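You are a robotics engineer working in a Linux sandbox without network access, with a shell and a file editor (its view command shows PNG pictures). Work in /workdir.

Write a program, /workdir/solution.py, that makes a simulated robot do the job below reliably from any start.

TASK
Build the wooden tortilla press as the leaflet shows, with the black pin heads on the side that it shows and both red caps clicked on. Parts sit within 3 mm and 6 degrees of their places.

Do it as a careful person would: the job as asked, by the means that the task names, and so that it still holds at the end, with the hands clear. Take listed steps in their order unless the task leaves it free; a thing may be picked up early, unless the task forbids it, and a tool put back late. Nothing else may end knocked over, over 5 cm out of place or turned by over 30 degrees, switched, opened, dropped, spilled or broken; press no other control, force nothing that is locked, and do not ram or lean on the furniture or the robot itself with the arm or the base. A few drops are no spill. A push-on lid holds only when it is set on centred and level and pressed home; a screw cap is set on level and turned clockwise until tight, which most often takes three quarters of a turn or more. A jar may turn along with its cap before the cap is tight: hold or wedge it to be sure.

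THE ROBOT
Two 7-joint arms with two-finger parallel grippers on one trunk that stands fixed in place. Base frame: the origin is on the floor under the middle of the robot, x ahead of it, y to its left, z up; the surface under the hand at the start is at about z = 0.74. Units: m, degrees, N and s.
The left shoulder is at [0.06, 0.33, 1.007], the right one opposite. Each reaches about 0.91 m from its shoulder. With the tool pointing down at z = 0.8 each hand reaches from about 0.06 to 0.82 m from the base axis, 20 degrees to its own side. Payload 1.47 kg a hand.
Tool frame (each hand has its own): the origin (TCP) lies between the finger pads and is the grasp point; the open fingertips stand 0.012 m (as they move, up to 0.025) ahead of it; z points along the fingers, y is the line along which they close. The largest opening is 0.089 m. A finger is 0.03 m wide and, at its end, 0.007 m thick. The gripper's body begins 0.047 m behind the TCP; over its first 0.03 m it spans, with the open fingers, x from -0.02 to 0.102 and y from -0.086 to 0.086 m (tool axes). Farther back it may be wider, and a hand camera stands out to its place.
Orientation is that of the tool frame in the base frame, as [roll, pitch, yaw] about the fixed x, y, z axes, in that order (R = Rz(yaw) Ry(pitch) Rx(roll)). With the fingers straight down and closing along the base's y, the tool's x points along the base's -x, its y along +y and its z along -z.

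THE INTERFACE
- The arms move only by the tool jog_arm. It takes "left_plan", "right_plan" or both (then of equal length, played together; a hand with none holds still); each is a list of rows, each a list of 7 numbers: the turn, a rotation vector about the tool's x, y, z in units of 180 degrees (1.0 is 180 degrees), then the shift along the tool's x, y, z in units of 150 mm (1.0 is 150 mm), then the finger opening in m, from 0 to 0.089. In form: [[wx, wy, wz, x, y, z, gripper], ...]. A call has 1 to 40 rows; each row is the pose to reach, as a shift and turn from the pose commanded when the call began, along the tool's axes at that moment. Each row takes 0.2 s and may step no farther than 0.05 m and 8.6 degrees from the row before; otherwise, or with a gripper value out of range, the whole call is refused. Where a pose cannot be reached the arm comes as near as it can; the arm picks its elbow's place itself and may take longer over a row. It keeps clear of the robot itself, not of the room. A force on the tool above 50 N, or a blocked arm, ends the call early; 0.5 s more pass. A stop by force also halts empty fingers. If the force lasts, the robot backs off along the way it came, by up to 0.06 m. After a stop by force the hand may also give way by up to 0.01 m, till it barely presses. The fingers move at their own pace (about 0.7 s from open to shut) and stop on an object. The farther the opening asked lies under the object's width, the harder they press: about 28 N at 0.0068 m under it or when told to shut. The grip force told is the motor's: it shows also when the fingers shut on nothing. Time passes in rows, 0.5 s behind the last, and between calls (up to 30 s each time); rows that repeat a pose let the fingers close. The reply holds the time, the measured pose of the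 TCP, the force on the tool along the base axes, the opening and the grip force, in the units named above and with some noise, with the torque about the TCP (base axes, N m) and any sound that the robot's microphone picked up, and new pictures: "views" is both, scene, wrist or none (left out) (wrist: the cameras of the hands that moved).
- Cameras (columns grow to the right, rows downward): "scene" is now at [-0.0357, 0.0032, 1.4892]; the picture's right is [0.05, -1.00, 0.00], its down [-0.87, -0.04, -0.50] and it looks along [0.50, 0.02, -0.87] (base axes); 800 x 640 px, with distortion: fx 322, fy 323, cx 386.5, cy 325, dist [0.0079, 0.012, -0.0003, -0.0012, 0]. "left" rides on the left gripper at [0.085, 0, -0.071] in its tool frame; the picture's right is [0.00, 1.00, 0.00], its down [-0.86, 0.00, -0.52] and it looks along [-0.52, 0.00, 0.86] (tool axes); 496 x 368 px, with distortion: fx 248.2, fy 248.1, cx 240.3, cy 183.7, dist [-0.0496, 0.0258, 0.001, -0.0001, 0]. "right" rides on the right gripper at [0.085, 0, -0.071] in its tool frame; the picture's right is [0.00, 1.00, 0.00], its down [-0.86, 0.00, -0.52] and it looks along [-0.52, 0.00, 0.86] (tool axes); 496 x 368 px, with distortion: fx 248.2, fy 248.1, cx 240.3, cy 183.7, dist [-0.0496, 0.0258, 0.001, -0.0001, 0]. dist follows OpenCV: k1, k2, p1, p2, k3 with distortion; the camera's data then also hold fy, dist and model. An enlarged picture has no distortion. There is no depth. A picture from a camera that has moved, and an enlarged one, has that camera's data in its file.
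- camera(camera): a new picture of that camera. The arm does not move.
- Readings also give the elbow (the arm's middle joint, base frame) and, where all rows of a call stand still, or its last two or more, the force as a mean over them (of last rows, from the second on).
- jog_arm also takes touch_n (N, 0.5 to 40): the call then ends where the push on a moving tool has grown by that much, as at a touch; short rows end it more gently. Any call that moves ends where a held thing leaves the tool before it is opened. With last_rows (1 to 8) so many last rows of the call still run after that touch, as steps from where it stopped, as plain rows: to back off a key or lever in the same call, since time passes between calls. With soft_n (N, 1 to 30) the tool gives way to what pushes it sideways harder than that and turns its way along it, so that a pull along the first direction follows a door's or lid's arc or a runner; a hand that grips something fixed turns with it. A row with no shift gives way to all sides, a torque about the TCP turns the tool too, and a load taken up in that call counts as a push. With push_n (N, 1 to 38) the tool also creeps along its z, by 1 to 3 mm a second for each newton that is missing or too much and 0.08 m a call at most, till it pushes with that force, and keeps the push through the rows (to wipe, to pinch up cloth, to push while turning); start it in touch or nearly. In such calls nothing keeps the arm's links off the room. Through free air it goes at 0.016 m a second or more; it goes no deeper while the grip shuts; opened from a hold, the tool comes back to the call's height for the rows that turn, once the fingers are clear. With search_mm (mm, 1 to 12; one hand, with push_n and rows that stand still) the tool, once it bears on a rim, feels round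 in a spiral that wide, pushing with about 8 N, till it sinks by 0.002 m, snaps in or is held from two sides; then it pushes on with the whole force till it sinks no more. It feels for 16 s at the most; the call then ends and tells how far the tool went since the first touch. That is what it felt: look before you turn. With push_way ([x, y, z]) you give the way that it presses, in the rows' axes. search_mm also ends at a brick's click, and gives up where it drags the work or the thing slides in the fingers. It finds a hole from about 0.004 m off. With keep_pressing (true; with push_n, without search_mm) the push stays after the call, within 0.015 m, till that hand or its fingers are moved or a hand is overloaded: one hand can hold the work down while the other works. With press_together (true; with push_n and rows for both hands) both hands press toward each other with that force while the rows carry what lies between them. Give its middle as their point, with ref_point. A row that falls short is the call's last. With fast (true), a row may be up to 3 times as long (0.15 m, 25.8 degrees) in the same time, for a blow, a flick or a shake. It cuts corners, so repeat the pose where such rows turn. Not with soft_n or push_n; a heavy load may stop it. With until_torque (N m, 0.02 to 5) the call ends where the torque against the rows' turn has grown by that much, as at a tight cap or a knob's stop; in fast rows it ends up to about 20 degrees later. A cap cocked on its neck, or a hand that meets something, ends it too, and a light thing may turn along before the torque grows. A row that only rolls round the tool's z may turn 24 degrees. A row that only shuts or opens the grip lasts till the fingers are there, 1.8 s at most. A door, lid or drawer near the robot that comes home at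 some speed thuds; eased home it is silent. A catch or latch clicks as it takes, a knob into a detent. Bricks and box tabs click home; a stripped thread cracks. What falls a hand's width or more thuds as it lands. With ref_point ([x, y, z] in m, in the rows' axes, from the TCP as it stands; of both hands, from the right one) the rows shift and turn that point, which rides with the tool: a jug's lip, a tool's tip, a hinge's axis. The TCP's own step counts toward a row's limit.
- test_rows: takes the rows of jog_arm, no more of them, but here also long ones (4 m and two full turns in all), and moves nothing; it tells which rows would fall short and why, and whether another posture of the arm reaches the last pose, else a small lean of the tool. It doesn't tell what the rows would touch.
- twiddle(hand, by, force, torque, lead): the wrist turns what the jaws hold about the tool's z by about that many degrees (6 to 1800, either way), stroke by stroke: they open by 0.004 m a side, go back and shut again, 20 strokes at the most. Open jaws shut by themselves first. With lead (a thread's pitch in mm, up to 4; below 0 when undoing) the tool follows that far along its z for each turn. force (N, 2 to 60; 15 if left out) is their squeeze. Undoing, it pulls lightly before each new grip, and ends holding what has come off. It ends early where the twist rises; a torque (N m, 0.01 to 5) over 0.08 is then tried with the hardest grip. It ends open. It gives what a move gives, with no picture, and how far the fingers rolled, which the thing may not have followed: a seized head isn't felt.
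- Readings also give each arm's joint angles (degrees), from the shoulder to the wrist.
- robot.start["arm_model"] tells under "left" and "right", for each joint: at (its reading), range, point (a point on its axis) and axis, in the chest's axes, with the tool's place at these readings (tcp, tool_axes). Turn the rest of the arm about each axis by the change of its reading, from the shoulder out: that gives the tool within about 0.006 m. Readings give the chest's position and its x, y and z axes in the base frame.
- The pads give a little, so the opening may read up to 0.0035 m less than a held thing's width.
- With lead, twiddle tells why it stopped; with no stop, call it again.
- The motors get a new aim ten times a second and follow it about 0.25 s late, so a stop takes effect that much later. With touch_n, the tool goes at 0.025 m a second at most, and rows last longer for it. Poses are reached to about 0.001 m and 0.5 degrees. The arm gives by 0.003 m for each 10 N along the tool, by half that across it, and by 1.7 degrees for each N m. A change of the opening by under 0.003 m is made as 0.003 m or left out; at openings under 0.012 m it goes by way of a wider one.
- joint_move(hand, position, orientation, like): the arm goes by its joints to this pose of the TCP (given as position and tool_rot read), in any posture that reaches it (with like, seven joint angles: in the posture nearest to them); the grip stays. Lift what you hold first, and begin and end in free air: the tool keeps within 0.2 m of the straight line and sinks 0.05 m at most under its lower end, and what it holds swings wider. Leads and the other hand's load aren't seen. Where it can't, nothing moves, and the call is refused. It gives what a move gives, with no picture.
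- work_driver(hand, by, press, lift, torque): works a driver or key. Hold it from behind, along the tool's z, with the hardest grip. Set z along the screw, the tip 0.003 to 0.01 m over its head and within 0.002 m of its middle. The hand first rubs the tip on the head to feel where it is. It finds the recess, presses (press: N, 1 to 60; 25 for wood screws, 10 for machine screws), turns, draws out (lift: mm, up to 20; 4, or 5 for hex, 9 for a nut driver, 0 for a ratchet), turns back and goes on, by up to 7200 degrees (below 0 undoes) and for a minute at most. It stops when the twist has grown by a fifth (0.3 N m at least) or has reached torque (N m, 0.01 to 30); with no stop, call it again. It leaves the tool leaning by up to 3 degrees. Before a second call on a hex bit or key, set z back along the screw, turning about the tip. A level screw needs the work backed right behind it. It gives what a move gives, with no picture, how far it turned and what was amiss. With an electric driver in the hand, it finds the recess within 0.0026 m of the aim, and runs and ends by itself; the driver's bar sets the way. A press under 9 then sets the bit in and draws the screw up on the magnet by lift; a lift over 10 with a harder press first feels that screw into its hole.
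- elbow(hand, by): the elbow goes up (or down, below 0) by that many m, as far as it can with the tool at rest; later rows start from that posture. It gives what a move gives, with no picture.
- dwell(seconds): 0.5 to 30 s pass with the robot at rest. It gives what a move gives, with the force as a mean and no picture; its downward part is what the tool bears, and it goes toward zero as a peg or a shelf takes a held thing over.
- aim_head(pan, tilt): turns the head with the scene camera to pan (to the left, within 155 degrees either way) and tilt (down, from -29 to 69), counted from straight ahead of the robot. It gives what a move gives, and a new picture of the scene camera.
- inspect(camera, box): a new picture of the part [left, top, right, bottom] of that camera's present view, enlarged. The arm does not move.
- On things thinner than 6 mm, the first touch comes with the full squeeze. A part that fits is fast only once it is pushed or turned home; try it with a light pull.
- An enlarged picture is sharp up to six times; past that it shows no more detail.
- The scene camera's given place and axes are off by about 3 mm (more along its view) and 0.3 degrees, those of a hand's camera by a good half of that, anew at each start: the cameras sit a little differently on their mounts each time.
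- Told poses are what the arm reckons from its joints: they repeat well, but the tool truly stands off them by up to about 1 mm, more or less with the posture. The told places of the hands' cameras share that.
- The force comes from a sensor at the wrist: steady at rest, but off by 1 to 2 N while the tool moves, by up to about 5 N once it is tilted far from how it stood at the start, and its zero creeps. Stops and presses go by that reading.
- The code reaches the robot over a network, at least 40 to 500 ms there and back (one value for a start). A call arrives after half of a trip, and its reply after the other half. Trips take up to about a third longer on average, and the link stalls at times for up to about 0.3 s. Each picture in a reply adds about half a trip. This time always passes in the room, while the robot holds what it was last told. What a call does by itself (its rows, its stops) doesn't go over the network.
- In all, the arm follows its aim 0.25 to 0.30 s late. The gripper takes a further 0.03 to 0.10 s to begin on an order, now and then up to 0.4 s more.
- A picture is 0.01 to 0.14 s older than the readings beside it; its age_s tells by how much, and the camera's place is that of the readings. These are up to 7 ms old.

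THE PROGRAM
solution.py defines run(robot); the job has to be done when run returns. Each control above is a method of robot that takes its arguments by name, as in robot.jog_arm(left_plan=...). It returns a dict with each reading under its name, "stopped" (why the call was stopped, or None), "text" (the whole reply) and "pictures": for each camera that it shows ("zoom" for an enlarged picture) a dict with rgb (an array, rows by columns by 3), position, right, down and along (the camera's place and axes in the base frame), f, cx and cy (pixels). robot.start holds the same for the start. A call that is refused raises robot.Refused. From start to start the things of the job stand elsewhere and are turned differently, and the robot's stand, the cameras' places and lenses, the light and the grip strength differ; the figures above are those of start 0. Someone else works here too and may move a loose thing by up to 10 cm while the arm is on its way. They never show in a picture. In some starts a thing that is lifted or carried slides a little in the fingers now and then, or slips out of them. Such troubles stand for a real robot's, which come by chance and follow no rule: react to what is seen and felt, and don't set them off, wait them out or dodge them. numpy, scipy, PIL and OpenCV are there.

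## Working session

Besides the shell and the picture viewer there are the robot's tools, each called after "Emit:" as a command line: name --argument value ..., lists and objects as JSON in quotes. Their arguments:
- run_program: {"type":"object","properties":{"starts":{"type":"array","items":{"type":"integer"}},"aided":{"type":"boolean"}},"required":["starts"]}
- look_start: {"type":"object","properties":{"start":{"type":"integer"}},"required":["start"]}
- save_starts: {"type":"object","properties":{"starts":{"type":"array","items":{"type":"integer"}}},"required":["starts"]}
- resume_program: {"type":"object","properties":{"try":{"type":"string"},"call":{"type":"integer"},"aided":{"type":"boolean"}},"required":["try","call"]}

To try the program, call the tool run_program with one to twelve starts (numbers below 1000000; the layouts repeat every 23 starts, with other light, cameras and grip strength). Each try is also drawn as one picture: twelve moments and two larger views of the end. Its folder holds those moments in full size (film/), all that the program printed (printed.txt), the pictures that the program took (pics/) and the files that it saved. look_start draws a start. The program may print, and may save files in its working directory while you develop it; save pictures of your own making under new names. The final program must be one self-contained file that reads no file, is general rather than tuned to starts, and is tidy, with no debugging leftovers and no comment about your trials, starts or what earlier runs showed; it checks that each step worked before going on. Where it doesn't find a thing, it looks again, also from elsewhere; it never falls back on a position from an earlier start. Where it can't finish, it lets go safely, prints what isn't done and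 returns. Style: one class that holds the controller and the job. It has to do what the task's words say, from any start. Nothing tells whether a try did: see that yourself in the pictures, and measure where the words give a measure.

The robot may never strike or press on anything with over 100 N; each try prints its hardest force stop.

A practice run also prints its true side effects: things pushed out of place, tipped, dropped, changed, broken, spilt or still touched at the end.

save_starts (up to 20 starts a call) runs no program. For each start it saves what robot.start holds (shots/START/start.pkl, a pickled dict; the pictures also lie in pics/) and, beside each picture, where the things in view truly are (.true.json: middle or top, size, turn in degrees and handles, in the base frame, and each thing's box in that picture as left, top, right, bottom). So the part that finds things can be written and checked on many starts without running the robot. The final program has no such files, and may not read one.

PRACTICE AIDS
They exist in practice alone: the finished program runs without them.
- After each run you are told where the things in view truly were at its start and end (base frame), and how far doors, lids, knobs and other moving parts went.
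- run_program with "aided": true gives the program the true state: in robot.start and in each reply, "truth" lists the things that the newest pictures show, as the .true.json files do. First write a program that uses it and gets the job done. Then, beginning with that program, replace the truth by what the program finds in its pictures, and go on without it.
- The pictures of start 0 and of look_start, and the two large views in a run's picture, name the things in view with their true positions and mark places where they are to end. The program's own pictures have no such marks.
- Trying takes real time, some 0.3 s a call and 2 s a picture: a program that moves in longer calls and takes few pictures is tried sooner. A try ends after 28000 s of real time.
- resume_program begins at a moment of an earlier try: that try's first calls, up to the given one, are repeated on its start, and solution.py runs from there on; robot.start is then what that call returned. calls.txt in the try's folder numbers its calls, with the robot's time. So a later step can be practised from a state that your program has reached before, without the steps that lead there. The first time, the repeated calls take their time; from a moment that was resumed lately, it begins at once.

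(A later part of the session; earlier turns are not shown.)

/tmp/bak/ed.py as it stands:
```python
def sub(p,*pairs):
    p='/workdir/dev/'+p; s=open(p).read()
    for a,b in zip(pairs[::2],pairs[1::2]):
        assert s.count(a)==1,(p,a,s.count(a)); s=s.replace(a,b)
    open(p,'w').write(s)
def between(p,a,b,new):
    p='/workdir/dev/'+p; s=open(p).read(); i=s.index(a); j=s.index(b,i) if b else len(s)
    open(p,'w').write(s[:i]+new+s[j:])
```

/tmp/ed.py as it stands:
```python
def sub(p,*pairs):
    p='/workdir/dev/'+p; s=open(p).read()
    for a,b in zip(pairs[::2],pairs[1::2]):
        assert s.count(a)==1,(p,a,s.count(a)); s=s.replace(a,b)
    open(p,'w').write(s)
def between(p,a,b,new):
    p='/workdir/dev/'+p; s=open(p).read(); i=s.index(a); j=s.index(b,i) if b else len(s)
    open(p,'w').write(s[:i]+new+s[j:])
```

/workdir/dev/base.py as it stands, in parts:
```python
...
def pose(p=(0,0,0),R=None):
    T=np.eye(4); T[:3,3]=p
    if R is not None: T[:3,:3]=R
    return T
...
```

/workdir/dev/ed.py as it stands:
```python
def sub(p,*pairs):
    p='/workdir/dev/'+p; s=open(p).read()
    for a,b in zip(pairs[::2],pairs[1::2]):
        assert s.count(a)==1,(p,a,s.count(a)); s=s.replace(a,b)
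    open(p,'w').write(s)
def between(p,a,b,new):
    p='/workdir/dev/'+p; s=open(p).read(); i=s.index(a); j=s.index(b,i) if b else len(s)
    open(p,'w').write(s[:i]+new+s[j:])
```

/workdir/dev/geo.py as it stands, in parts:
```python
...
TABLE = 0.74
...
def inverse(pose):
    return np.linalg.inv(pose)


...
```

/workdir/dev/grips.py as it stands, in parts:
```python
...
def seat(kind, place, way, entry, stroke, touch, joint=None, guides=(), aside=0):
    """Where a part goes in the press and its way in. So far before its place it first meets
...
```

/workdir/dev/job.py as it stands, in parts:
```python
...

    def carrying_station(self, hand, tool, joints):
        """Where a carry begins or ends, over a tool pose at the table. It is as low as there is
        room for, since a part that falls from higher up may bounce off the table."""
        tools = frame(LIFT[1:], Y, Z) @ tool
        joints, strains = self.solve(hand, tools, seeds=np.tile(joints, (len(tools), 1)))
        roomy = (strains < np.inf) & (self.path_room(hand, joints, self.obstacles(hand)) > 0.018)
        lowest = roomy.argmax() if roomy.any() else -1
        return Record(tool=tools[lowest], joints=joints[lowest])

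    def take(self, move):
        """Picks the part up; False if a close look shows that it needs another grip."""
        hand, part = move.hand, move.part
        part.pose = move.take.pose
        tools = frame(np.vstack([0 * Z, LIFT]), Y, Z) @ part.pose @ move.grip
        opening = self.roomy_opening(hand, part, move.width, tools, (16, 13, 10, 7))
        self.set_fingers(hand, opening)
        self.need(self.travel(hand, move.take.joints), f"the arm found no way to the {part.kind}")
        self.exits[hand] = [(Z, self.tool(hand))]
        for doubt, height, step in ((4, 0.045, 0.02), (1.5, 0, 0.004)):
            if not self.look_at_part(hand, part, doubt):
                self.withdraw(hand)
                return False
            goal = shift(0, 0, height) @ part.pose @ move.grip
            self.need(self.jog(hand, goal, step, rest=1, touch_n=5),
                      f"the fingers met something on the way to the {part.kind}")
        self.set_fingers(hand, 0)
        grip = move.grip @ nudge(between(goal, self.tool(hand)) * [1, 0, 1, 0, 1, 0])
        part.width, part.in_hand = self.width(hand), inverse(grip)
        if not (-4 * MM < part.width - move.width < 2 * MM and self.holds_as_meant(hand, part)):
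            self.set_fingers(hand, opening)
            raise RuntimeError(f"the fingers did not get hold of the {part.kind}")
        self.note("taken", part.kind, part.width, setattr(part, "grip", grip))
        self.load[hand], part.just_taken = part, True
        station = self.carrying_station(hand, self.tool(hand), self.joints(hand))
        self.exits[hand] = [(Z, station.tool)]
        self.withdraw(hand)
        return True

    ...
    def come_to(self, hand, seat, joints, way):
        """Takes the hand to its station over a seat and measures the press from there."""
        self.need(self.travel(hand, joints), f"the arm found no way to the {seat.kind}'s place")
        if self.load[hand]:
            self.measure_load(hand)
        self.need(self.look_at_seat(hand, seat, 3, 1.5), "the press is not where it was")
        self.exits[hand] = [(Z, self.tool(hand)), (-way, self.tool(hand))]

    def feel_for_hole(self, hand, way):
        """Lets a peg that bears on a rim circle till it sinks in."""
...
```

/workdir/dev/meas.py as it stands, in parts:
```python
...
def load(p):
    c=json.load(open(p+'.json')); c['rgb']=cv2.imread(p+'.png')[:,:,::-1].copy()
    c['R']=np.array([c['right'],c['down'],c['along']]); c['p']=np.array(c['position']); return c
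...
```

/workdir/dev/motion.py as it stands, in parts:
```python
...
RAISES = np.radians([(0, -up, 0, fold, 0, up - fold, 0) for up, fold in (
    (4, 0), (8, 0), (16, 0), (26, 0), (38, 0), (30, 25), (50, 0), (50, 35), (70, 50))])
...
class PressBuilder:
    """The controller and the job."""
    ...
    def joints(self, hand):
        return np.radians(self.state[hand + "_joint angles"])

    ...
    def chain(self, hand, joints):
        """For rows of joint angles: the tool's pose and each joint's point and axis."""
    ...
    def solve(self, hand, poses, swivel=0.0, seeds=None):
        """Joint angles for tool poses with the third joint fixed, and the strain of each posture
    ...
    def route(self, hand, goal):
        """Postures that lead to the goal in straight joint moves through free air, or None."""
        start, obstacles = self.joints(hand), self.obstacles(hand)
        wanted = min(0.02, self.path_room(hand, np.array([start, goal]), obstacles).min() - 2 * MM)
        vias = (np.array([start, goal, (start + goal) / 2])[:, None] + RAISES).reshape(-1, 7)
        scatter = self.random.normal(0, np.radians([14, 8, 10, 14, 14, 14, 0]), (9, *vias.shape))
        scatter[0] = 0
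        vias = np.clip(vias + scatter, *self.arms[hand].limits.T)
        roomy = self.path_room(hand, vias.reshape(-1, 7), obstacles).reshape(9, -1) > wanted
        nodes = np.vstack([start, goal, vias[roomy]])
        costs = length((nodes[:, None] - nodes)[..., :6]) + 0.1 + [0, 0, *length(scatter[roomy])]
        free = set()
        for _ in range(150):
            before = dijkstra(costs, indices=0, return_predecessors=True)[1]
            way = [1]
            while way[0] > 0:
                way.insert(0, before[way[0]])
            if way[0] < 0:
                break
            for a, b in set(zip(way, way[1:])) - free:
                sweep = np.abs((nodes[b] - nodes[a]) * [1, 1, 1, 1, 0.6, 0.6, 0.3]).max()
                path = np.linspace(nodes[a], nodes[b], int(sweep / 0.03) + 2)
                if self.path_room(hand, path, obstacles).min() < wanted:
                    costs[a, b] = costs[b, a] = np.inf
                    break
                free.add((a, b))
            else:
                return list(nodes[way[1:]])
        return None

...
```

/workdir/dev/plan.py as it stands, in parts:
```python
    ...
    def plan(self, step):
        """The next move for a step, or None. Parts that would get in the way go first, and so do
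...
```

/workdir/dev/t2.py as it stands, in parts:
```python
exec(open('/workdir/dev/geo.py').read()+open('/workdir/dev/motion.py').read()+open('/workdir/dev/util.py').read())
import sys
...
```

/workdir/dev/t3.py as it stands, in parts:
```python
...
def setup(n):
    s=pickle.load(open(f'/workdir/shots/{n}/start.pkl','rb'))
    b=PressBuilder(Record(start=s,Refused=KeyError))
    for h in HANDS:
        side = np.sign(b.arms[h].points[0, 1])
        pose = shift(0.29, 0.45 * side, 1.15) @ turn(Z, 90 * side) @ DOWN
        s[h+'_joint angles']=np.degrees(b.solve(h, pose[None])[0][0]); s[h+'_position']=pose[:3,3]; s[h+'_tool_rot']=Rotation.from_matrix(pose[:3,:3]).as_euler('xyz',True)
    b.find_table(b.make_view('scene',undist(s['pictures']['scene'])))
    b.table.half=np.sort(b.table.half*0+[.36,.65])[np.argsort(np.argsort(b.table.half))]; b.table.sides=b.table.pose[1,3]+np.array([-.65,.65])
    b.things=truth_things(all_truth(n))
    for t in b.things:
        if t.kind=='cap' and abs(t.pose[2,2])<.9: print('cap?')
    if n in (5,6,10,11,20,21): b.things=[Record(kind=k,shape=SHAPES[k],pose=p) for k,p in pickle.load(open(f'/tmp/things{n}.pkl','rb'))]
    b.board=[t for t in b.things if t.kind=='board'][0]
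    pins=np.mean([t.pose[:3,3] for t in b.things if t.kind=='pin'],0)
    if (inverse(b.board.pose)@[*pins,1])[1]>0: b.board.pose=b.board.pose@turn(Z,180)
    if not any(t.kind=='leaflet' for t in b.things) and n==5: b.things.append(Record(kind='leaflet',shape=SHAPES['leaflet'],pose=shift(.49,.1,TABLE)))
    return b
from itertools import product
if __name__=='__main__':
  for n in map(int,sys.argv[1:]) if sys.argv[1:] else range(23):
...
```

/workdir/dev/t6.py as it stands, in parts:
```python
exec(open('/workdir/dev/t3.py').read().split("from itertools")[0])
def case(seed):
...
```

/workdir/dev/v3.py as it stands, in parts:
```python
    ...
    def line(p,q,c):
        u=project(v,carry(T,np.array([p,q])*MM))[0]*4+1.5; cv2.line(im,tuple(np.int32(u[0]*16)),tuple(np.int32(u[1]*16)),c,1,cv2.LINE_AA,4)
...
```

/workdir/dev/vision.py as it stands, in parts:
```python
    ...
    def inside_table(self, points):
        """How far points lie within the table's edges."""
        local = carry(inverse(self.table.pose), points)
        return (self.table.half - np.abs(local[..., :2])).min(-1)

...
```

```bash
cd /workdir/dev; cat > t8.py <<'E'
exec(open('/workdir/dev/t3.py').read().split("if __name__")[0])
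if not hasattr(PressBuilder,'carrying_station'):
    src=open('/workdir/dev/job.py').read(); i=src.index('    def carrying_station'); j=src.index('    def take')
    exec('class _J:\n'+src[i:j]); PressBuilder.carrying_station=_J.carrying_station
def put(b,h,q,w):
    p=b.chain(h,q[None])[0][0]; s=b.state
    s[h+'_joint angles']=np.degrees(q); s[h+'_position']=p[:3,3]; s[h+'_tool_rot']=Rotation.from_matrix(p[:3,:3]).as_euler('xyz',True); s[h+'_width']=w
for n in map(int,sys.argv[1:]):
    t=time.time(); b=setup(n); out=[]
    for step in b.steps:
        c=0
        while any(not s.part for s in step) and c<8:
            c+=1; m=b.plan(step); h=m.hand; q0=b.joints(h)
            m.part.pose=m.take.pose; m.part.in_hand=inverse(m.grip); b.load[h]=m.part; b.state[h+'_width']=m.width
            tool=m.take.pose@m.grip; q=b.solve(h,tool[None],seeds=m.take.joints[None])[0][0]
            st=b.carrying_station(h,tool,q)
            goal=m.put.joints if m.seat else b.carrying_station(h,m.put.pose@m.grip,m.put.joints).joints
            r=[]
            for start in (st.joints,m.take.joints):
                put(b,h,start,m.width); w=b.route(h,goal)
                if w is None: r.append('NONE'); continue
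                nodes=[start]+w; path=np.vstack([np.linspace(a,c_,10) for a,c_ in zip(nodes,nodes[1:])]); T=b.chain(h,path)[0]
                r.append('%d/%d'%(len(w),round((T[:,2,3].max()-tool[2,3])*100)))
            out.append(f'{m.part.kind[:3]}{(st.tool-tool)[2,3]*100:.0f}:'+','.join(r))
            b.load[h]=None; put(b,h,q0,.089); m.part.pose=m.put.pose
            if m.seat: m.seat.part=m.part
    print(n,' '.join(out),round(time.time()-t),flush=True)
E
export OMP_NUM_THREADS=1 OPENBLAS_NUM_THREADS=1
python t8.py $(seq 0 11) > /tmp/a.txt 2>&1 & python t8.py $(seq 12 22) > /tmp/b.txt 2>&1; wait; cat /tmp/a.txt /tmp/b.txt | cut -c1-260
```

```text
0 sho5:2/10,1/11 sho5:1/8,1/11 tal7:1/9,1/11 tal5:2/15,2/15 lid5:2/15,1/15 pin5:1/8,1/11 cap5:2/12,2/12 lev5:1/16,1/16 pin5:1/11,1/12 cap7:2/20,2/21 12
1 sho5:1/8,1/11 sho5:2/20,2/15 tal5:2/9,1/11 tal5:2/9,1/11 lid5:2/15,1/15 pin5:1/8,1/11 cap5:2/13,2/11 cap5:2/10,1/11 lev5:2/20,2/16 pin5:1/11,1/11 cap5:2/18,2/21 cap5:1/9,1/11 14
2 sho5:3/14,2/15 sho5:2/12,1/11 tal5:2/14,2/13 tal5:1/8,1/11 lid5:2/15,1/15 pin5:1/8,1/11 cap5:2/20,2/16 cap5:1/8,1/11 lev5:1/16,1/16 pin5:1/11,1/11 cap5:2/19,2/22 cap5:1/11,1/11 16
3 sho5:2/14,2/14 sho5:2/12,2/17 tal5:2/11,1/11 tal5:2/15,3/16 lid5:2/15,2/17 pin5:1/8,1/11 cap11:2/12,2/12 lev5:1/16,1/16 pin5:1/11,1/11 cap5:4/15,3/13 11
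4 sho5:1/8,1/11 sho5:2/13,2/13 tal5:2/9,1/11 tal5:2/14,2/14 lid5:1/4,1/11 lid5:2/15,1/15 pin5:1/8,1/11 cap5:3/12,2/12 lev5:1/16,1/16 pin5:1/10,1/11 cap5:1/4,1/11 cap5:3/18,2/20 14
5 cap5:2/7,1/11 sho5:2/13,1/11 sho5:2/12,2/12 tal5:3/13,2/12 tal5:2/9,1/11 tal5:2/10,2/11 tal5:2/17,2/17 lid5:2/15,2/16 pin5:1/8,1/11 cap5:2/9,1/11 lev5:2/16,1/16 pin5:1/11,1/11 cap5:2/19,3/15 cap5:2/9,1/11 15
6 sho5:1/8,1/11 sho7:2/20,2/22 tal5:1/8,1/11 tal5:2/10,1/11 lid5:2/17,1/15 pin5:1/8,1/11 cap11:2/20,2/20 lev5:1/16,1/16 pin5:1/11,1/11 cap5:3/24,3/18 14
7 sho5:1/8,1/11 sho7:3/15,3/13 tal5:2/17,2/13 tal7:1/10,1/11 lid5:2/15,1/15 pin5:1/8,1/11 cap5:2/12,2/12 lev5:1/16,1/16 pin5:1/11,1/11 cap5:2/23,2/18 10
8 sho5:1/8,1/11 sho5:1/8,1/11 tal5:2/10,1/11 tal7:1/8,1/11 lid5:2/15,1/15 pin5:1/8,1/11 cap5:3/20,3/13 lev5:1/16,1/16 pin5:1/11,1/12 cap5:2/18,2/14 10
9 cap5:2/10,2/11 sho5:1/8,1/11 sho5:2/22,2/24 tal5:1/8,1/11 tal5:2/13,2/16 lid5:2/15,1/15 pin5:1/8,1/11 cap5:2/10,1/11 lev5:1/16,1/16 pin5:1/11,1/11 cap5:3/20,2/23 cap5:2/11,1/11 13
10 tal5:3/13,2/12 sho5:1/8,1/11 sho7:2/19,2/13 tal5:1/8,1/11 tal5:2/18,1/11 lid5:2/15,1/15 pin5:1/8,1/11 cap7:2/29,3/21 lev5:1/16,1/16 pin5:1/11,1/12 cap5:2/14,2/14 10
11 sho5:1/8,1/11 sho7:3/15,2/17 sho5:2/12,1/12 tal5:2/11,1/11 tal5:3/13,2/13 lid5:2/15,1/15 pin5:1/8,1/11 cap5:2/12,2/12 lev5:1/16,1/16 pin5:1/11,1/12 cap5:2/19,2/22 16
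12 sho11:1/11,1/11 sho5:2/10,1/11 tal5:1/8,1/11 tal5:2/15,2/15 lid5:2/15,1/15 pin5:1/8,1/11 cap5:3/16,2/19 lev5:1/16,1/16 pin5:1/11,1/11 cap5:2/15,3/14 10
13 sho5:3/14,2/15 sho5:2/12,2/18 tal5:1/8,1/11 tal5:2/17,2/17 lid5:2/8,1/11 lid5:2/15,1/15 pin5:1/8,1/11 cap5:2/13,2/12 cap5:1/9,1/11 lev5:2/16,1/16 pin5:1/11,1/11 cap5:2/21,2/16 cap5:1/10,1/11 19
14 sho11:1/11,1/11 sho5:2/15,3/13 tal5:2/12,1/11 tal5:2/14,1/11 lid5:1/15,1/15 pin5:1/8,1/11 cap5:3/12,2/12 lev5:2/16,1/16 pin5:1/11,1/11 cap5:2/14,2/13 9
15 sho5:1/8,1/11 sho5:2/16,2/12 tal5:2/13,2/13 tal5:2/13,2/13 lid5:2/15,1/15 pin5:1/8,1/11 cap7:3/13,3/13 lev5:1/16,1/16 pin5:1/11,1/11 cap5:2/16,2/18 22
16 sho5:2/14,1/12 sho5:4/21,1/11 tal5:1/8,1/11 tal5:1/8,1/11 lid5:2/15,1/15 pin5:1/8,1/11 cap5:2/13,2/13 lev5:1/16,1/16 pin5:1/11,1/12 cap5:1/4,1/11 cap5:3/20,3/16 14
17 sho11:1/11,1/11 sho11:1/11,1/11 tal5:1/8,1/11 tal5:2/14,2/14 lid5:2/15,1/15 pin5:1/8,1/11 cap5:3/12,2/12 lev5:2/16,1/16 pin5:1/11,1/12 cap7:3/16,2/18 11
18 sho5:2/14,2/14 sho5:1/8,1/11 tal5:1/8,1/11 tal5:2/16,1/11 lid5:2/16,1/15 pin5:1/8,1/11 cap7:2/19,2/22 lev5:1/16,1/16 pin5:1/11,1/11 cap5:2/18,2/21 12
19 sho7:1/8,1/11 sho5:2/12,2/12 tal5:1/8,1/11 tal5:1/8,1/11 lid5:2/15,1/15 pin5:1/8,1/11 cap5:2/13,2/16 cap5:1/9,1/11 lev5:1/16,1/16 pin5:1/11,1/11 cap5:2/23,2/17 cap5:1/10,1/11 15
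20 cap7:2/10,2/11 sho5:1/8,1/11 sho7:1/9,1/11 tal5:1/8,1/11 tal5:2/14,2/15 lid5:2/15,1/15 pin5:1/8,1/11 cap5:2/16,2/11 lev5:1/16,1/16 pin5:1/11,1/11 cap5:3/13,2/13 cap5:1/11,1/11 10
21 sho7:1/8,1/11 sho11:1/12,1/12 tal5:1/9,1/11 tal5:2/15,2/15 lid5:2/15,1/15 pin5:1/8,1/11 cap5:2/25,3/18 lev5:1/16,1/16 pin5:1/11,1/11 cap5:3/17,2/20 23
22 sho7:1/8,1/11 sho5:3/13,2/26 tal5:1/8,1/11 tal5:2/18,3/14 tal5:2/20,2/11 lid5:1/5,1/11 lid5:2/15,1/15 pin5:1/8,1/11 cap5:3/11,2/13 cap5:1/9,1/11 lev5:2/16,1/16 pin5:1/11,1/11 cap7:1/7,1/11 cap5:3/15,2/15 18
```

```bash
cd /workdir/dev; cp motion.py /tmp/motion_old.py; cat > /tmp/e.py <<'E'
from ed import *
sub('motion.py','''        vias = (np.array([start, goal, (start + goal) / 2])[:, None] + RAISES).reshape(-1, 7)
''','''        line = np.linspace(start, goal, 5 if self.load[hand] else 3)
        vias = (line[:, None] + RAISES).reshape(-1, 7)
''','''        free = set()
''','''        if self.load[hand]:
            # What slips out of the fingers should land on the table and stay there.
            tips = self.chain(hand, nodes)[0][:, :3, 3]
            costs += 6 * np.maximum(tips[:, 2] - TABLE + 0.05 - self.inside_table(tips), 0)
        free = set()
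''')
E
PYTHONPATH=. python /tmp/e.py
python - <<'E'
s=open('t8.py').read()
s=s.replace("def put(","""src=open('/tmp/motion_old.py').read(); i=src.index('    def route'); j=src.index('    # ------------------------------------------------------------ moves')
exec('class _K:\\n'+src[i:j]); old_route=_K.route
tot=np.zeros((3,4))
def risk(b,T,dt,z0):
    reach=0.05+T[:,2,3]-z0; return (np.arccos(np.clip(b.inside_table(T[:,:3,3])/reach,-1,1))/np.pi*dt).sum()
def put(""")
s=s.replace("""            for start in (st.joints,m.take.joints):
                put(b,h,start,m.width); w=b.route(h,goal)
""","""            for v,(start,f) in enumerate(((m.take.joints,old_route),(st.joints,old_route),(st.joints,PressBuilder.route))):
                put(b,h,start,m.width); t1=time.time(); w=f(b,h,goal); t1=time.time()-t1
""").replace("""                r.append('%d/%d'""","""                dt=np.repeat([(1+1.3*np.abs(a-c_)[:6].max())/10 for a,c_ in zip(nodes,nodes[1:])],10)
                L=np.linspace(tool,T[0],10); tot[v]+=[risk(b,T,dt,tool[2,3])+risk(b,L,(0.7+(T[0]-tool)[2,3]/.06)/10,tool[2,3]),len(w),t1,1]
                r.append('%d/%d'""").replace("print(n,' '.join(out),round(time.time()-t),flush=True)","print(n,'NONE' in ' '.join(out),end=' ',flush=True)")
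s+="print(); print(tot)\n"
open('t9.py','w').write(s)
E
export OMP_NUM_THREADS=1 OPENBLAS_NUM_THREADS=1
python t9.py $(seq 0 11) > /tmp/a.txt 2>&1 & python t9.py $(seq 12 22) > /tmp/b.txt 2>&1; wait; cat /tmp/a.txt /tmp/b.txt | cut -c1-260
```

```text
0 False 1 False 2 False 3 False 4 False 5 False 6 False 7 False 8 False 9 False 10 False 11 False 
[[ 34.703 196.      3.65  136.   ]
 [ 23.969 229.      4.426 136.   ]
 [ 14.061 224.      7.999 136.   ]]
12 False 13 False 14 False 15 False 16 False 17 False 18 False 19 False 20 False 21 False 22 False 
[[ 24.826 167.      3.146 122.   ]
 [ 16.509 199.      4.113 122.   ]
 [ 10.51  196.      7.407 122.   ]]
```

```bash
cd /workdir/dev; ./mk
```

```text
built
```

Emit:
run_program --starts '[136,137,138,139,140,154]'

```text
start 136: the program ran to its end; ended at 775 s after 440 calls; force stops 0; side effects: none; picture: runs/028_start136/film.png
truly, at the start (base frame, m): press board middle [0.501, 0.079, 0.754], turned -78.0 degrees; short hinge post middle [0.333, -0.091, 0.757], turned -89.0 degrees; short hinge post middle [0.458, -0.133, 0.776], turned -95.0 degrees; tall lever post middle [0.498, -0.332, 0.789], turned 141.0 degrees; tall lever post middle [0.471, -0.19, 0.789], turned -11.0 degrees; painted press lid middle [0.502, 0.309, 0.762], turned 84.0 degrees; press lever middle [0.451, 0.539, 0.752], turned -32.0 degrees; steel pin middle [0.549, -0.166, 0.756], turned 152.0 degrees; steel pin middle [0.601, -0.195, 0.756], turned 152.0 degrees; red end cap middle [0.673, 0.006, 0.749], turned -157.0 degrees; red end cap middle [0.681, -0.124, 0.749], turned -111.0 degrees; pin rest middle [0.578, -0.177, 0.748], turned -118.0 degrees; parts block middle [0.53, -0.07, 0.753],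 turned -90.0 degrees
truly, at the end (base frame, m): press board middle [0.503, 0.074, 0.754], turned -78.0 degrees; short hinge post middle [0.606, 0.071, 0.78], turned 102.0 degrees; short hinge post middle [0.595, 0.119, 0.78], turned -78.0 degrees; tall lever post middle [0.4, 0.076, 0.793], turned -78.0 degrees; tall lever post middle [0.411, 0.028, 0.793], turned 102.0 degrees; painted press lid middle [0.521, 0.077, 0.79], turned -78.0 degrees; press lever middle [0.518, 0.075, 0.824], turned -78.0 degrees; steel pin middle [0.407, 0.048, 0.823], turned -168.0 degrees; steel pin middle [0.601, 0.092, 0.799], turned -168.0 degrees; red end cap middle [0.591, 0.138, 0.799], turned 12.0 degrees; red end cap middle [0.397, 0.094, 0.823], turned 12.0 degrees
Setback: the cap is not where it was.
The press is built.

start 137: the program ran to its end; ended at 785 s after 492 calls; force stops 0; side effects: none; picture: runs/028_start137/film.png
truly, at the start (base frame, m): press board middle [0.68, 0.05, 0.754], turned 90.0 degrees; short hinge post middle [0.759, 0.169, 0.776], turned -68.0 degrees; short hinge post middle [0.797, 0.34, 0.776], turned -24.0 degrees; tall lever post middle [0.757, 0.292, 0.789], turned 0.0 degrees; tall lever post middle [0.595, -0.082, 0.789], turned -95.0 degrees; painted press lid middle [0.754, -0.163, 0.762], turned -103.0 degrees; press lever middle [0.586, -0.396, 0.752], turned 129.0 degrees; steel pin middle [0.659, 0.359, 0.756], turned -23.0 degrees; steel pin middle [0.603, 0.382, 0.756], turned -23.0 degrees; red end cap middle [0.699, 0.159, 0.749], turned -85.0 degrees; red end cap middle [0.736, 0.509, 0.749], turned 159.0 degrees; leaflet middle [0.347, 0.083, 0.873], turned 104.0 degrees; pin rest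 middle [0.629, 0.366, 0.748], turned 67.0 degrees; parts block middle [0.67, 0.22, 0.753], turned 90.0 degrees
truly, at the end (base frame, m): press board middle [0.684, 0.051, 0.754], turned 90.0 degrees; short hinge post middle [0.584, 0.075, 0.78], turned 91.0 degrees; short hinge post middle [0.584, 0.026, 0.78], turned -91.0 degrees; tall lever post middle [0.785, 0.027, 0.793], turned -90.0 degrees; tall lever post middle [0.785, 0.076, 0.793], turned -90.0 degrees; painted press lid middle [0.666, 0.051, 0.79], turned 90.0 degrees; press lever middle [0.671, 0.051, 0.824], turned 90.0 degrees; steel pin middle [0.583, 0.055, 0.799], turned -1.0 degrees; steel pin middle [0.784, 0.056, 0.823], turned 1.0 degrees; red end cap middle [0.784, 0.009, 0.824], turned -1.0 degrees; red end cap middle [0.583, 0.008, 0.799], turned 179.0 degrees
The press is built.

start 138: the program ran to its end; ended at 569 s after 351 calls; force stops 0; side effects: none; picture: runs/028_start138/film.png
truly, at the start (base frame, m): press board middle [0.412, -0.004, 0.754], turned -90.0 degrees; short hinge post middle [0.27, -0.145, 0.776], turned 39.0 degrees; short hinge post middle [0.228, 0.043, 0.776], turned -175.0 degrees; tall lever post middle [0.268, -0.379, 0.789], turned -52.0 degrees; tall lever post middle [0.472, -0.12, 0.789], turned -87.0 degrees; painted press lid middle [0.467, 0.209, 0.762], turned 91.0 degrees; press lever middle [0.436, 0.445, 0.752], turned -43.0 degrees; steel pin middle [0.535, -0.278, 0.756], turned -173.0 degrees; steel pin middle [0.594, -0.27, 0.756], turned -173.0 degrees; red end cap middle [0.404, -0.234, 0.749], turned -39.0 degrees; red end cap middle [0.458, -0.335, 0.749], turned 72.0 degrees; pin rest middle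 [0.564, -0.269, 0.748], turned -83.0 degrees; parts block middle [0.43, -0.17, 0.753], turned -90.0 degrees; leaflet middle [0.723, 0.018, 0.873], turned -94.0 degrees
truly, at the end (base frame, m): press board middle [0.41, -0.003, 0.754], turned -89.0 degrees; short hinge post middle [0.511, -0.026, 0.78], turned -90.0 degrees; short hinge post middle [0.51, 0.023, 0.78], turned -89.0 degrees; tall lever post middle [0.31, 0.02, 0.793], turned 91.0 degrees; tall lever post middle [0.311, -0.029, 0.793], turned 90.0 degrees; painted press lid middle [0.429, -0.002, 0.79], turned -89.0 degrees; press lever middle [0.425, -0.002, 0.824], turned -89.0 degrees; steel pin middle [0.51, -0.004, 0.799], turned -180.0 degrees; steel pin middle [0.311, -0.007, 0.823], turned -179.0 degrees; red end cap middle [0.31, 0.04, 0.823], turned -179.0 degrees; red end cap middle [0.51, 0.043, 0.799], turned 0.0 degrees
The press is built.

start 139: the program ran to its end; ended at 902 s after 435 calls; force stops 0; side effects: none; picture: runs/028_start139/film.png
truly, at the start (base frame, m): press board middle [0.683, 0.051, 0.754], turned 90.0 degrees; short hinge post middle [0.83, 0.381, 0.776], turned 152.0 degrees; short hinge post middle [0.736, 0.162, 0.776], turned 97.0 degrees; tall lever post middle [0.461, 0.222, 0.789], turned -144.0 degrees; tall lever post middle [0.436, 0.335, 0.789], turned -133.0 degrees; painted press lid middle [0.621, -0.169, 0.762], turned 89.0 degrees; press lever middle [0.621, -0.355, 0.752], turned -121.0 degrees; steel pin middle [0.678, 0.338, 0.756], turned -1.0 degrees; steel pin middle [0.618, 0.338, 0.756], turned -1.0 degrees; red end cap middle [0.831, 0.218, 0.749], turned -54.0 degrees; red end cap middle [0.505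, 0.365, 0.749], turned 175.0 degrees; leaflet middle [0.38, -0.032, 0.873], turned 95.0 degrees; pin rest middle [0.648, 0.333, 0.748], turned 89.0 degrees; parts block middle [0.67, 0.22, 0.753], turned 90.0 degrees
truly, at the end (base frame, m): press board middle [0.68, 0.056, 0.754], turned 93.0 degrees; short hinge post middle [0.58, 0.076, 0.78], turned 93.0 degrees; short hinge post middle [0.582, 0.027, 0.78], turned -87.0 degrees; tall lever post middle [0.781, 0.037, 0.793], turned 92.0 degrees; tall lever post middle [0.779, 0.086, 0.793], turned 93.0 degrees; painted press lid middle [0.664, 0.055, 0.79], turned 92.0 degrees; press lever middle [0.666, 0.057, 0.824], turned 93.0 degrees; steel pin middle [0.581, 0.054, 0.799], turned 3.0 degrees; steel pin middle [0.78, 0.067, 0.824], turned 176.0 degrees; red end cap middle [0.584, 0.007, 0.799], turned -177.0 degrees; red end cap middle [0.781, 0.02, 0.825], turned -177.0 degrees
Setback: the tall post is not in its place.
The press is built.

start 140: the program ran to its end; ended at 685 s after 398 calls; force stops 0; side effects: none; picture: runs/028_start140/film.png
truly, at the start (base frame, m): press board middle [0.651, -0.026, 0.754], turned 97.0 degrees; short hinge post middle [0.828, -0.104, 0.776], turned -75.0 degrees; short hinge post middle [0.804, 0.283, 0.776], turned -70.0 degrees; tall lever post middle [0.633, 0.355, 0.789], turned -164.0 degrees; tall lever post middle [0.736, 0.195, 0.789], turned -16.0 degrees; painted press lid middle [0.686, -0.292, 0.762], turned -139.0 degrees; press lever middle [0.582, -0.525, 0.752], turned -77.0 degrees; steel pin middle [0.616, 0.249, 0.756], turned -9.0 degrees; steel pin middle [0.557, 0.258, 0.756], turned -9.0 degrees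; red end cap middle [0.745, 0.278, 0.749], turned 11.0 degrees; red end cap middle [0.571, 0.361, 0.749], turned -173.0 degrees; leaflet middle [0.372, -0.096, 0.873], turned 95.0 degrees; parts block middle [0.67, 0.12, 0.753], turned 90.0 degrees
truly, at the end (base frame, m): press board middle [0.651, -0.026, 0.754], turned 98.0 degrees; short hinge post middle [0.556, -0.063, 0.78], turned 98.0 degrees; short hinge post middle [0.549, -0.015, 0.78], turned 98.0 degrees; tall lever post middle [0.754, -0.037, 0.793], turned -82.0 degrees; tall lever post middle [0.748, 0.011, 0.793], turned -82.0 degrees; painted press lid middle [0.635, -0.028, 0.79], turned 98.0 degrees; press lever middle [0.638, -0.028, 0.824], turned 98.0 degrees; steel pin middle [0.552, -0.036, 0.799], turned 8.0 degrees; steel pin middle [0.75, -0.01, 0.823], turned -172.0 degrees; red end cap middle [0.756, -0.057, 0.823], turned 8.0 degrees; red end cap middle [0.559, -0.083, 0.799], turned -172.0 degrees
Setback: the cap is not where it was.
The press is built.

start 154: the program ran to its end; ended at 950 s after 435 calls; force stops 0; side effects: none; picture: runs/028_start154/film.png
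truly, at the start (base frame, m): press board middle [0.494, 0.055, 0.754], turned -92.0 degrees; short hinge post middle [0.302, -0.294, 0.776], turned 129.0 degrees; short hinge post middle [0.333, 0.02, 0.776], turned 44.0 degrees; tall lever post middle [0.627, -0.108, 0.789], turned -69.0 degrees; tall lever post middle [0.385, -0.199, 0.789], turned 133.0 degrees; painted press lid middle [0.594, 0.251, 0.762], turned -85.0 degrees; press lever middle [0.305, 0.501, 0.752], turned -1.0 degrees; steel pin middle [0.565, -0.249, 0.756], turned 163.0 degrees; steel pin middle [0.622, -0.266, 0.756], turned 163.0 degrees; red end cap middle [0.557, -0.371, 0.749], turned 158.0 degrees; red end cap middle [0.409, -0.371, 0.749], turned 165.0 degrees; pin rest middle [0.595, -0.254, 0.748], turned -107.0 degrees; parts block middle [0.48, -0.12, 0.753], turned -90.0 degrees; leaflet middle [0.831, 0.025, 0.873], turned -92.0 degrees
truly, at the end (base frame, m): press board middle [0.494, 0.056, 0.754], turned -92.0 degrees; short hinge post middle [0.595, 0.078, 0.78], turned 88.0 degrees; short hinge post middle [0.594, 0.029, 0.78], turned 88.0 degrees; tall lever post middle [0.395, 0.084, 0.793], turned 88.0 degrees; tall lever post middle [0.394, 0.035, 0.793], turned -92.0 degrees; painted press lid middle [0.513, 0.056, 0.79], turned -92.0 degrees; press lever middle [0.509, 0.056, 0.824], turned -92.0 degrees; steel pin middle [0.395, 0.055, 0.823], turned 177.0 degrees; steel pin middle [0.594, 0.05, 0.799], turned 178.0 degrees; red end cap middle [0.397, 0.102, 0.823], turned -3.0 degrees; red end cap middle [0.596, 0.097, 0.799], turned -2.0 degrees
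Setback: the lid is not where it was.
Setback: the lever slipped out of the fingers.
Setback: the cap slipped out of the fingers.
The press is built.
```

```bash
cd /workdir/dev; n=$(grep -m1 setback ../runs/028_start139/log.txt | cut -d' ' -f1); ./lg 028_start139 $((n-22)) $((n+25)) 170; grep -h "TEXT" ../runs/028*/log.txt | cut -d' ' -f2- | cut -c1-90 | sort | uniq -c; grep -h REFUSED ../runs/028*/log.txt | wc -l; for s in 136 137 138 139 140 154; do echo $s $(grep " fed " ../runs/028_start$s/log.txt | awk '{k=$3; c=($3=="short"||$3=="tall")?$5:$4; if (c>m[k]) m[k]=c} END{for(k in m) if (m[k]>0) printf "%s:%d ",k,m[k]}'); done; echo $n > /tmp/n
```

```text
97 part tall post [0.9] 0.88 65 [1.3 0.8 -0.2 | 0 0 -0.5]
99 part tall post [0.89] 0.83 66 [0.1 0 0 | 0 -0.1 0.1]
102 grip tall post 0.8 0.74 67
102 taken tall post 0.018 None
106 load tall post [0.46 0.38 0.22] [0.4 0.9 -0.1 | 0 0 0]
107 press 0.87 [0.1 0.1 0.2 | 0 0 0] [boa:39:0.95 tal:45:0.79]
110 load tall post [0.48 0.41 0.32] [0.5 0.9 -0.3 | -0.1 -0.1 0]
111 press 0.86 [-0.1 -0.1 0 | 0 0 0] [boa:55:0.93 tal:57:0.8]
114 fed tall post 0 -0.6 [-3.2 0.1 5. ] None
118 press 0.3 [2.9 1.4 0.1 | 0 0 -0.2] [boa:40:0.22 tal:76:0.36 tal:45:0.26]
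118 seated tall post 0.36 76 [-3.0 5.1 0.6 | -0.8 -3.6 -0.7]
118 setback the tall post is not in its place
126 review tall post 139 0.74 0.07
126 review tall post 86 0.79 0.15
132 review tall post 173 0.72 0.19
132 review tall post 145 0.73 0.02
132 survey 5 19s [[-1.3 5.3 -3.1 | -0.1 -0.1 0.1] [-1.6 -0.5 1.4 | 0 0 0] [-0.5 2.0 0.2 | 0 0 0]]
132 move lid left 3.0 True [ 0.498 -0.006 -0.867 0.626 -0.168 0.793] [ 0.5 0.018 -0.866 0.666 0.056 0.821]
136 part lid [0.89] 0.87 157 [-0.7 1.0 -1.1 | -0.2 -0.1 0]
138 part lid [0.88] 0.87 138 [0 0.2 -0.5 | -0.1 -0.3 0]
141 grip lid 0.88 0.85 113
141 taken lid 0.0299 None
     12 TEXT jog_arm None heard: snap
      3 TEXT jog_arm stopped in row 4 (left hand): it sank and bears again, or is held from
      1 TEXT jog_arm stopped in row 4 (right hand): it sank and bears again, or is held fro
      1 TEXT joint_move stopped (left hand): the held thing left the tool; the commanded pose 
      1 TEXT joint_move stopped (left hand): the held thing left the tool; the commanded pose  hea
0
136 lid:2 pin:5
137 pin:4
138 lid:5 lever:1
139 lid:5
140 lid:2
154
```

```bash
cd /workdir/dev; ./mkfinal; cd ..; wc solution.py; grep -n "note(" solution.py | head; awk 'length>100' solution.py | head; python -m pyflakes solution.py 2>&1 | head; python -c "import ast;ast.parse(open('solution.py').read())"; grep -n "open(\|imwrite\|pickle\|truth\|\.save" solution.py
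```

```text
built final
  2048  12945 107283 solution.py
python3.13: No module named pyflakes
```

Emit:
run_program --starts '[141,142,143,144,145,146]'

```text
start 141: the program ran to its end; ended at 654 s after 389 calls; force stops 0; side effects: none; picture: runs/029_start141/film.png
truly, at the start (base frame, m): press board middle [0.57, -0.052, 0.754], turned -106.0 degrees; short hinge post middle [0.617, -0.515, 0.776], turned 32.0 degrees; short hinge post middle [0.464, -0.315, 0.776], turned 83.0 degrees; tall lever post middle [0.726, -0.338, 0.789], turned 133.0 degrees; tall lever post middle [0.748, -0.005, 0.789], turned 174.0 degrees; painted press lid middle [0.486, 0.179, 0.762], turned 79.0 degrees; press lever middle [0.612, 0.345, 0.752], turned -84.0 degrees; steel pin middle [0.563, -0.342, 0.756], turned 170.0 degrees; steel pin middle [0.622, -0.352, 0.756], turned 170.0 degrees; red end cap middle [0.39, -0.084, 0.749], turned 158.0 degrees; red end cap middle [0.41, -0.225, 0.749], turned -18.0 degrees; pin rest middle [0.594, -0.343, 0.748], turned -100.0 degrees; parts block middle [0.58, -0.22, 0.753], turned -90.0 degrees
truly, at the end (base frame, m): press board middle [0.575, -0.056, 0.754], turned -105.0 degrees; short hinge post middle [0.666, -0.106, 0.78], turned 74.0 degrees; short hinge post middle [0.679, -0.059, 0.78], turned -105.0 degrees; tall lever post middle [0.485, -0.005, 0.793], turned 76.0 degrees; tall lever post middle [0.473, -0.053, 0.793], turned 75.0 degrees; painted press lid middle [0.594, -0.061, 0.79], turned -105.0 degrees; press lever middle [0.59, -0.059, 0.824], turned -105.0 degrees; steel pin middle [0.671, -0.086, 0.799], turned 164.0 degrees; steel pin middle [0.478, -0.032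, 0.823], turned 164.0 degrees; red end cap middle [0.491, 0.013, 0.823], turned 164.0 degrees; red end cap middle [0.684, -0.04, 0.799], turned 164.0 degrees
The press is built.

start 142: the program ran to its end; ended at 760 s after 378 calls; force stops 0; side effects: none; picture: runs/029_start142/film.png
truly, at the start (base frame, m): press board middle [0.713, -0.046, 0.754], turned 89.0 degrees; short hinge post middle [0.518, 0.027, 0.776], turned -52.0 degrees; short hinge post middle [0.615, 0.344, 0.776], turned 100.0 degrees; tall lever post middle [0.843, 0.311, 0.789], turned -53.0 degrees; tall lever post middle [0.456, 0.122, 0.789], turned -55.0 degrees; painted press lid middle [0.777, -0.299, 0.762], turned -62.0 degrees; press lever middle [0.69, -0.499, 0.752], turned 85.0 degrees; steel pin middle [0.716, 0.273, 0.756], turned 16.0 degrees; steel pin middle [0.658, 0.257, 0.756], turned 16.0 degrees; red end cap middle [0.834, 0.191, 0.749], turned 28.0 degrees; red end cap middle [0.476, 0.345, 0.749], turned 36.0 degrees; leaflet middle [0.305, -0.168, 0.873], turned 89.0 degrees; parts block middle [0.67, 0.12, 0.753], turned 90.0 degrees; pin rest middle [0.688, 0.261, 0.748], turned 105.0 degrees
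truly, at the end (base frame, m): press board middle [0.713, -0.045, 0.754], turned 89.0 degrees; short hinge post middle [0.612, -0.067, 0.78], turned 89.0 degrees; short hinge post middle [0.614, -0.018, 0.78], turned -91.0 degrees; tall lever post middle [0.812, -0.072, 0.793], turned -91.0 degrees; tall lever post middle [0.813, -0.023, 0.793], turned 89.0 degrees; painted press lid middle [0.696, -0.045, 0.79], turned 89.0 degrees; press lever middle [0.7, -0.045, 0.824], turned 89.0 degrees; steel pin middle [0.813, -0.045, 0.823], turned 179.0 degrees; steel pin middle [0.614, -0.04, 0.799], turned -1.0 degrees; red end cap middle [0.812, -0.092, 0.823], turned 179.0 degrees; red end cap middle [0.612, -0.087, 0.799], turned 179.0 degrees; leaflet middle [0.305, -0.168, 0.873], turned 89.0 degrees
The press is built.

start 143: the program ran to its end; ended at 877 s after 421 calls; force stops 0; side effects: none; picture: runs/029_start143/film.png
truly, at the start (base frame, m): press board middle [0.698, 0.026, 0.754], turned 82.0 degrees; short hinge post middle [0.593, 0.309, 0.776], turned 92.0 degrees; short hinge post middle [0.594, 0.476, 0.776], turned 6.0 degrees; tall lever post middle [0.709, 0.154, 0.789], turned 62.0 degrees; tall lever post middle [0.839, 0.207, 0.789], turned 179.0 degrees; painted press lid middle [0.677, -0.169, 0.762], turned 92.0 degrees; press lever middle [0.764, -0.431, 0.752], turned 161.0 degrees; steel pin middle [0.709, 0.376, 0.756], turned 1.0 degrees; steel pin middle [0.649, 0.375, 0.756], turned 1.0 degrees; red end cap middle [0.738, 0.455, 0.749], turned -118.0 degrees; red end cap middle [0.527, 0.057, 0.749], turned 101.0 degrees
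truly, at the end (base frame, m): press board middle [0.699, 0.026, 0.754], turned 83.0 degrees; short hinge post middle [0.603, 0.063, 0.78], turned -97.0 degrees; short hinge post middle [0.597, 0.015, 0.78], turned -98.0 degrees; tall lever post middle [0.801, 0.037, 0.793], turned 83.0 degrees; tall lever post middle [0.795, -0.011, 0.793], turned 83.0 degrees; painted press lid middle [0.682, 0.028, 0.79], turned 83.0 degrees; press lever middle [0.686, 0.027, 0.824], turned 83.0 degrees; steel pin middle [0.799, 0.016, 0.823], turned 173.0 degrees; steel pin middle [0.601, 0.042, 0.799], turned 173.0 degrees; red end cap middle [0.793, -0.031, 0.823], turned -7.0 degrees; red end cap middle [0.595, -0.005, 0.799], turned 173.0 degrees
The press is built.

start 144: the program ran to its end; ended at 629 s after 353 calls; force stops 0; side effects: none; picture: runs/029_start144/film.png
truly, at the start (base frame, m): press board middle [0.613, 0.043, 0.754], turned -94.0 degrees; short hinge post middle [0.739, -0.194, 0.776], turned 54.0 degrees; short hinge post middle [0.499, -0.071, 0.757], turned 72.0 degrees; tall lever post middle [0.62, 0.16, 0.789], turned -81.0 degrees; tall lever post middle [0.693, -0.286, 0.789], turned 173.0 degrees; painted press lid middle [0.578, 0.27, 0.762], turned -90.0 degrees; press lever middle [0.558, 0.464, 0.752], turned 122.0 degrees; steel pin middle [0.531, -0.251, 0.756], turned 179.0 degrees; steel pin middle [0.591, -0.252, 0.756], turned 179.0 degrees; red end cap middle [0.468, -0.199, 0.749], turned 96.0 degrees; red end cap middle [0.4, -0.018, 0.749], turned 24.0 degrees; parts block middle [0.58, -0.12, 0.753], turned -90.0 degrees; pin rest middle [0.562, -0.247, 0.748], turned -91.0 degrees
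truly, at the end (base frame, m): press board middle [0.606, 0.04, 0.754], turned -93.0 degrees; short hinge post middle [0.704, 0.009, 0.78], turned 86.0 degrees; short hinge post middle [0.707, 0.058, 0.78], turned -94.0 degrees; tall lever post middle [0.508, 0.071, 0.793], turned 87.0 degrees; tall lever post middle [0.505, 0.021, 0.793], turned -93.0 degrees; painted press lid middle [0.624, 0.039, 0.79], turned -94.0 degrees; press lever middle [0.621, 0.039, 0.824], turned -93.0 degrees; steel pin middle [0.507, 0.043, 0.823], turned 177.0 degrees; steel pin middle [0.705, 0.031, 0.799], turned 176.0 degrees; red end cap middle [0.509, 0.09, 0.823], turned 177.0 degrees; red end cap middle [0.709, 0.078, 0.799], turned -4.0 degrees
Setback: the tall post is not in its place.
The press is built.

start 145: the program ran to its end; ended at 661 s after 329 calls; force stops 0; side effects: none; picture: runs/029_start145/film.png
truly, at the start (base frame, m): press board middle [0.416, 0.094, 0.754], turned -82.0 degrees; short hinge post middle [0.31, -0.198, 0.776], turned 69.0 degrees; short hinge post middle [0.619, -0.272, 0.776], turned -60.0 degrees; tall lever post middle [0.515, -0.304, 0.789], turned -3.0 degrees; tall lever post middle [0.443, -0.121, 0.789], turned -92.0 degrees; painted press lid middle [0.509, 0.373, 0.762], turned -121.0 degrees; press lever middle [0.301, 0.485, 0.752], turned 8.0 degrees; steel pin middle [0.47, -0.202, 0.756], turned 177.0 degrees; steel pin middle [0.53, -0.205, 0.756], turned 177.0 degrees; red end cap middle [0.659, -0.026, 0.749], turned 90.0 degrees; red end cap middle [0.321, -0.336, 0.749], turned 75.0 degrees; pin rest middle [0.5, -0.199, 0.748], turned -93.0 degrees; parts block middle [0.43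, -0.07, 0.753], turned -90.0 degrees; leaflet middle [0.789, 0.014, 0.873], turned -90.0 degrees
truly, at the end (base frame, m): press board middle [0.411, 0.091, 0.754], turned -82.0 degrees; short hinge post middle [0.514, 0.08, 0.78], turned 98.0 degrees; short hinge post middle [0.507, 0.128, 0.78], turned -83.0 degrees; tall lever post middle [0.309, 0.101, 0.793], turned 98.0 degrees; tall lever post middle [0.316, 0.053, 0.793], turned -82.0 degrees; painted press lid middle [0.43, 0.093, 0.79], turned -82.0 degrees; press lever middle [0.425, 0.093, 0.824], turned -82.0 degrees; steel pin middle [0.312, 0.074, 0.823], turned -172.0 degrees; steel pin middle [0.511, 0.101, 0.799], turned -172.0 degrees; red end cap middle [0.306, 0.121, 0.823], turned -172.0 degrees; red end cap middle [0.504, 0.148, 0.799], turned 8.0 degrees
The press is built.

start 146: the program ran to its end; ended at 601 s after 323 calls; force stops 0; side effects: none; picture: runs/029_start146/film.png
truly, at the start (base frame, m): press board middle [0.553, -0.015, 0.754], turned -90.0 degrees; short hinge post middle [0.348, 0.112, 0.776], turned 70.0 degrees; short hinge post middle [0.355, 0.004, 0.776], turned -132.0 degrees; tall lever post middle [0.441, -0.225, 0.789], turned -90.0 degrees; tall lever post middle [0.608, -0.235, 0.789], turned 15.0 degrees; painted press lid middle [0.647, 0.211, 0.762], turned -87.0 degrees; press lever middle [0.439, 0.428, 0.752], turned -25.0 degrees; steel pin middle [0.622, -0.325, 0.756], turned 178.0 degrees; steel pin middle [0.682, -0.327, 0.756], turned 178.0 degrees; red end cap middle [0.696, -0.211, 0.749], turned -38.0 degrees; red end cap middle [0.38, -0.235, 0.749], turned -28.0 degrees; parts block middle [0.53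, -0.17, 0.753], turned -90.0 degrees; pin rest middle [0.652, -0.322, 0.748], turned -92.0 degrees
truly, at the end (base frame, m): press board middle [0.556, -0.012, 0.754], turned -90.0 degrees; short hinge post middle [0.657, -0.036, 0.78], turned 90.0 degrees; short hinge post middle [0.657, 0.013, 0.78], turned 90.0 degrees; tall lever post middle [0.457, -0.036, 0.793], turned -90.0 degrees; tall lever post middle [0.457, 0.013, 0.793], turned 90.0 degrees; painted press lid middle [0.575, -0.011, 0.79], turned -90.0 degrees; press lever middle [0.572, -0.012, 0.824], turned -90.0 degrees; steel pin middle [0.656, -0.015, 0.799], turned 180.0 degrees; steel pin middle [0.457, -0.015, 0.823], turned 180.0 degrees; red end cap middle [0.457, 0.032, 0.823], turned 0.0 degrees; red end cap middle [0.657, 0.032, 0.799], turned 180.0 degrees
The press is built.
```

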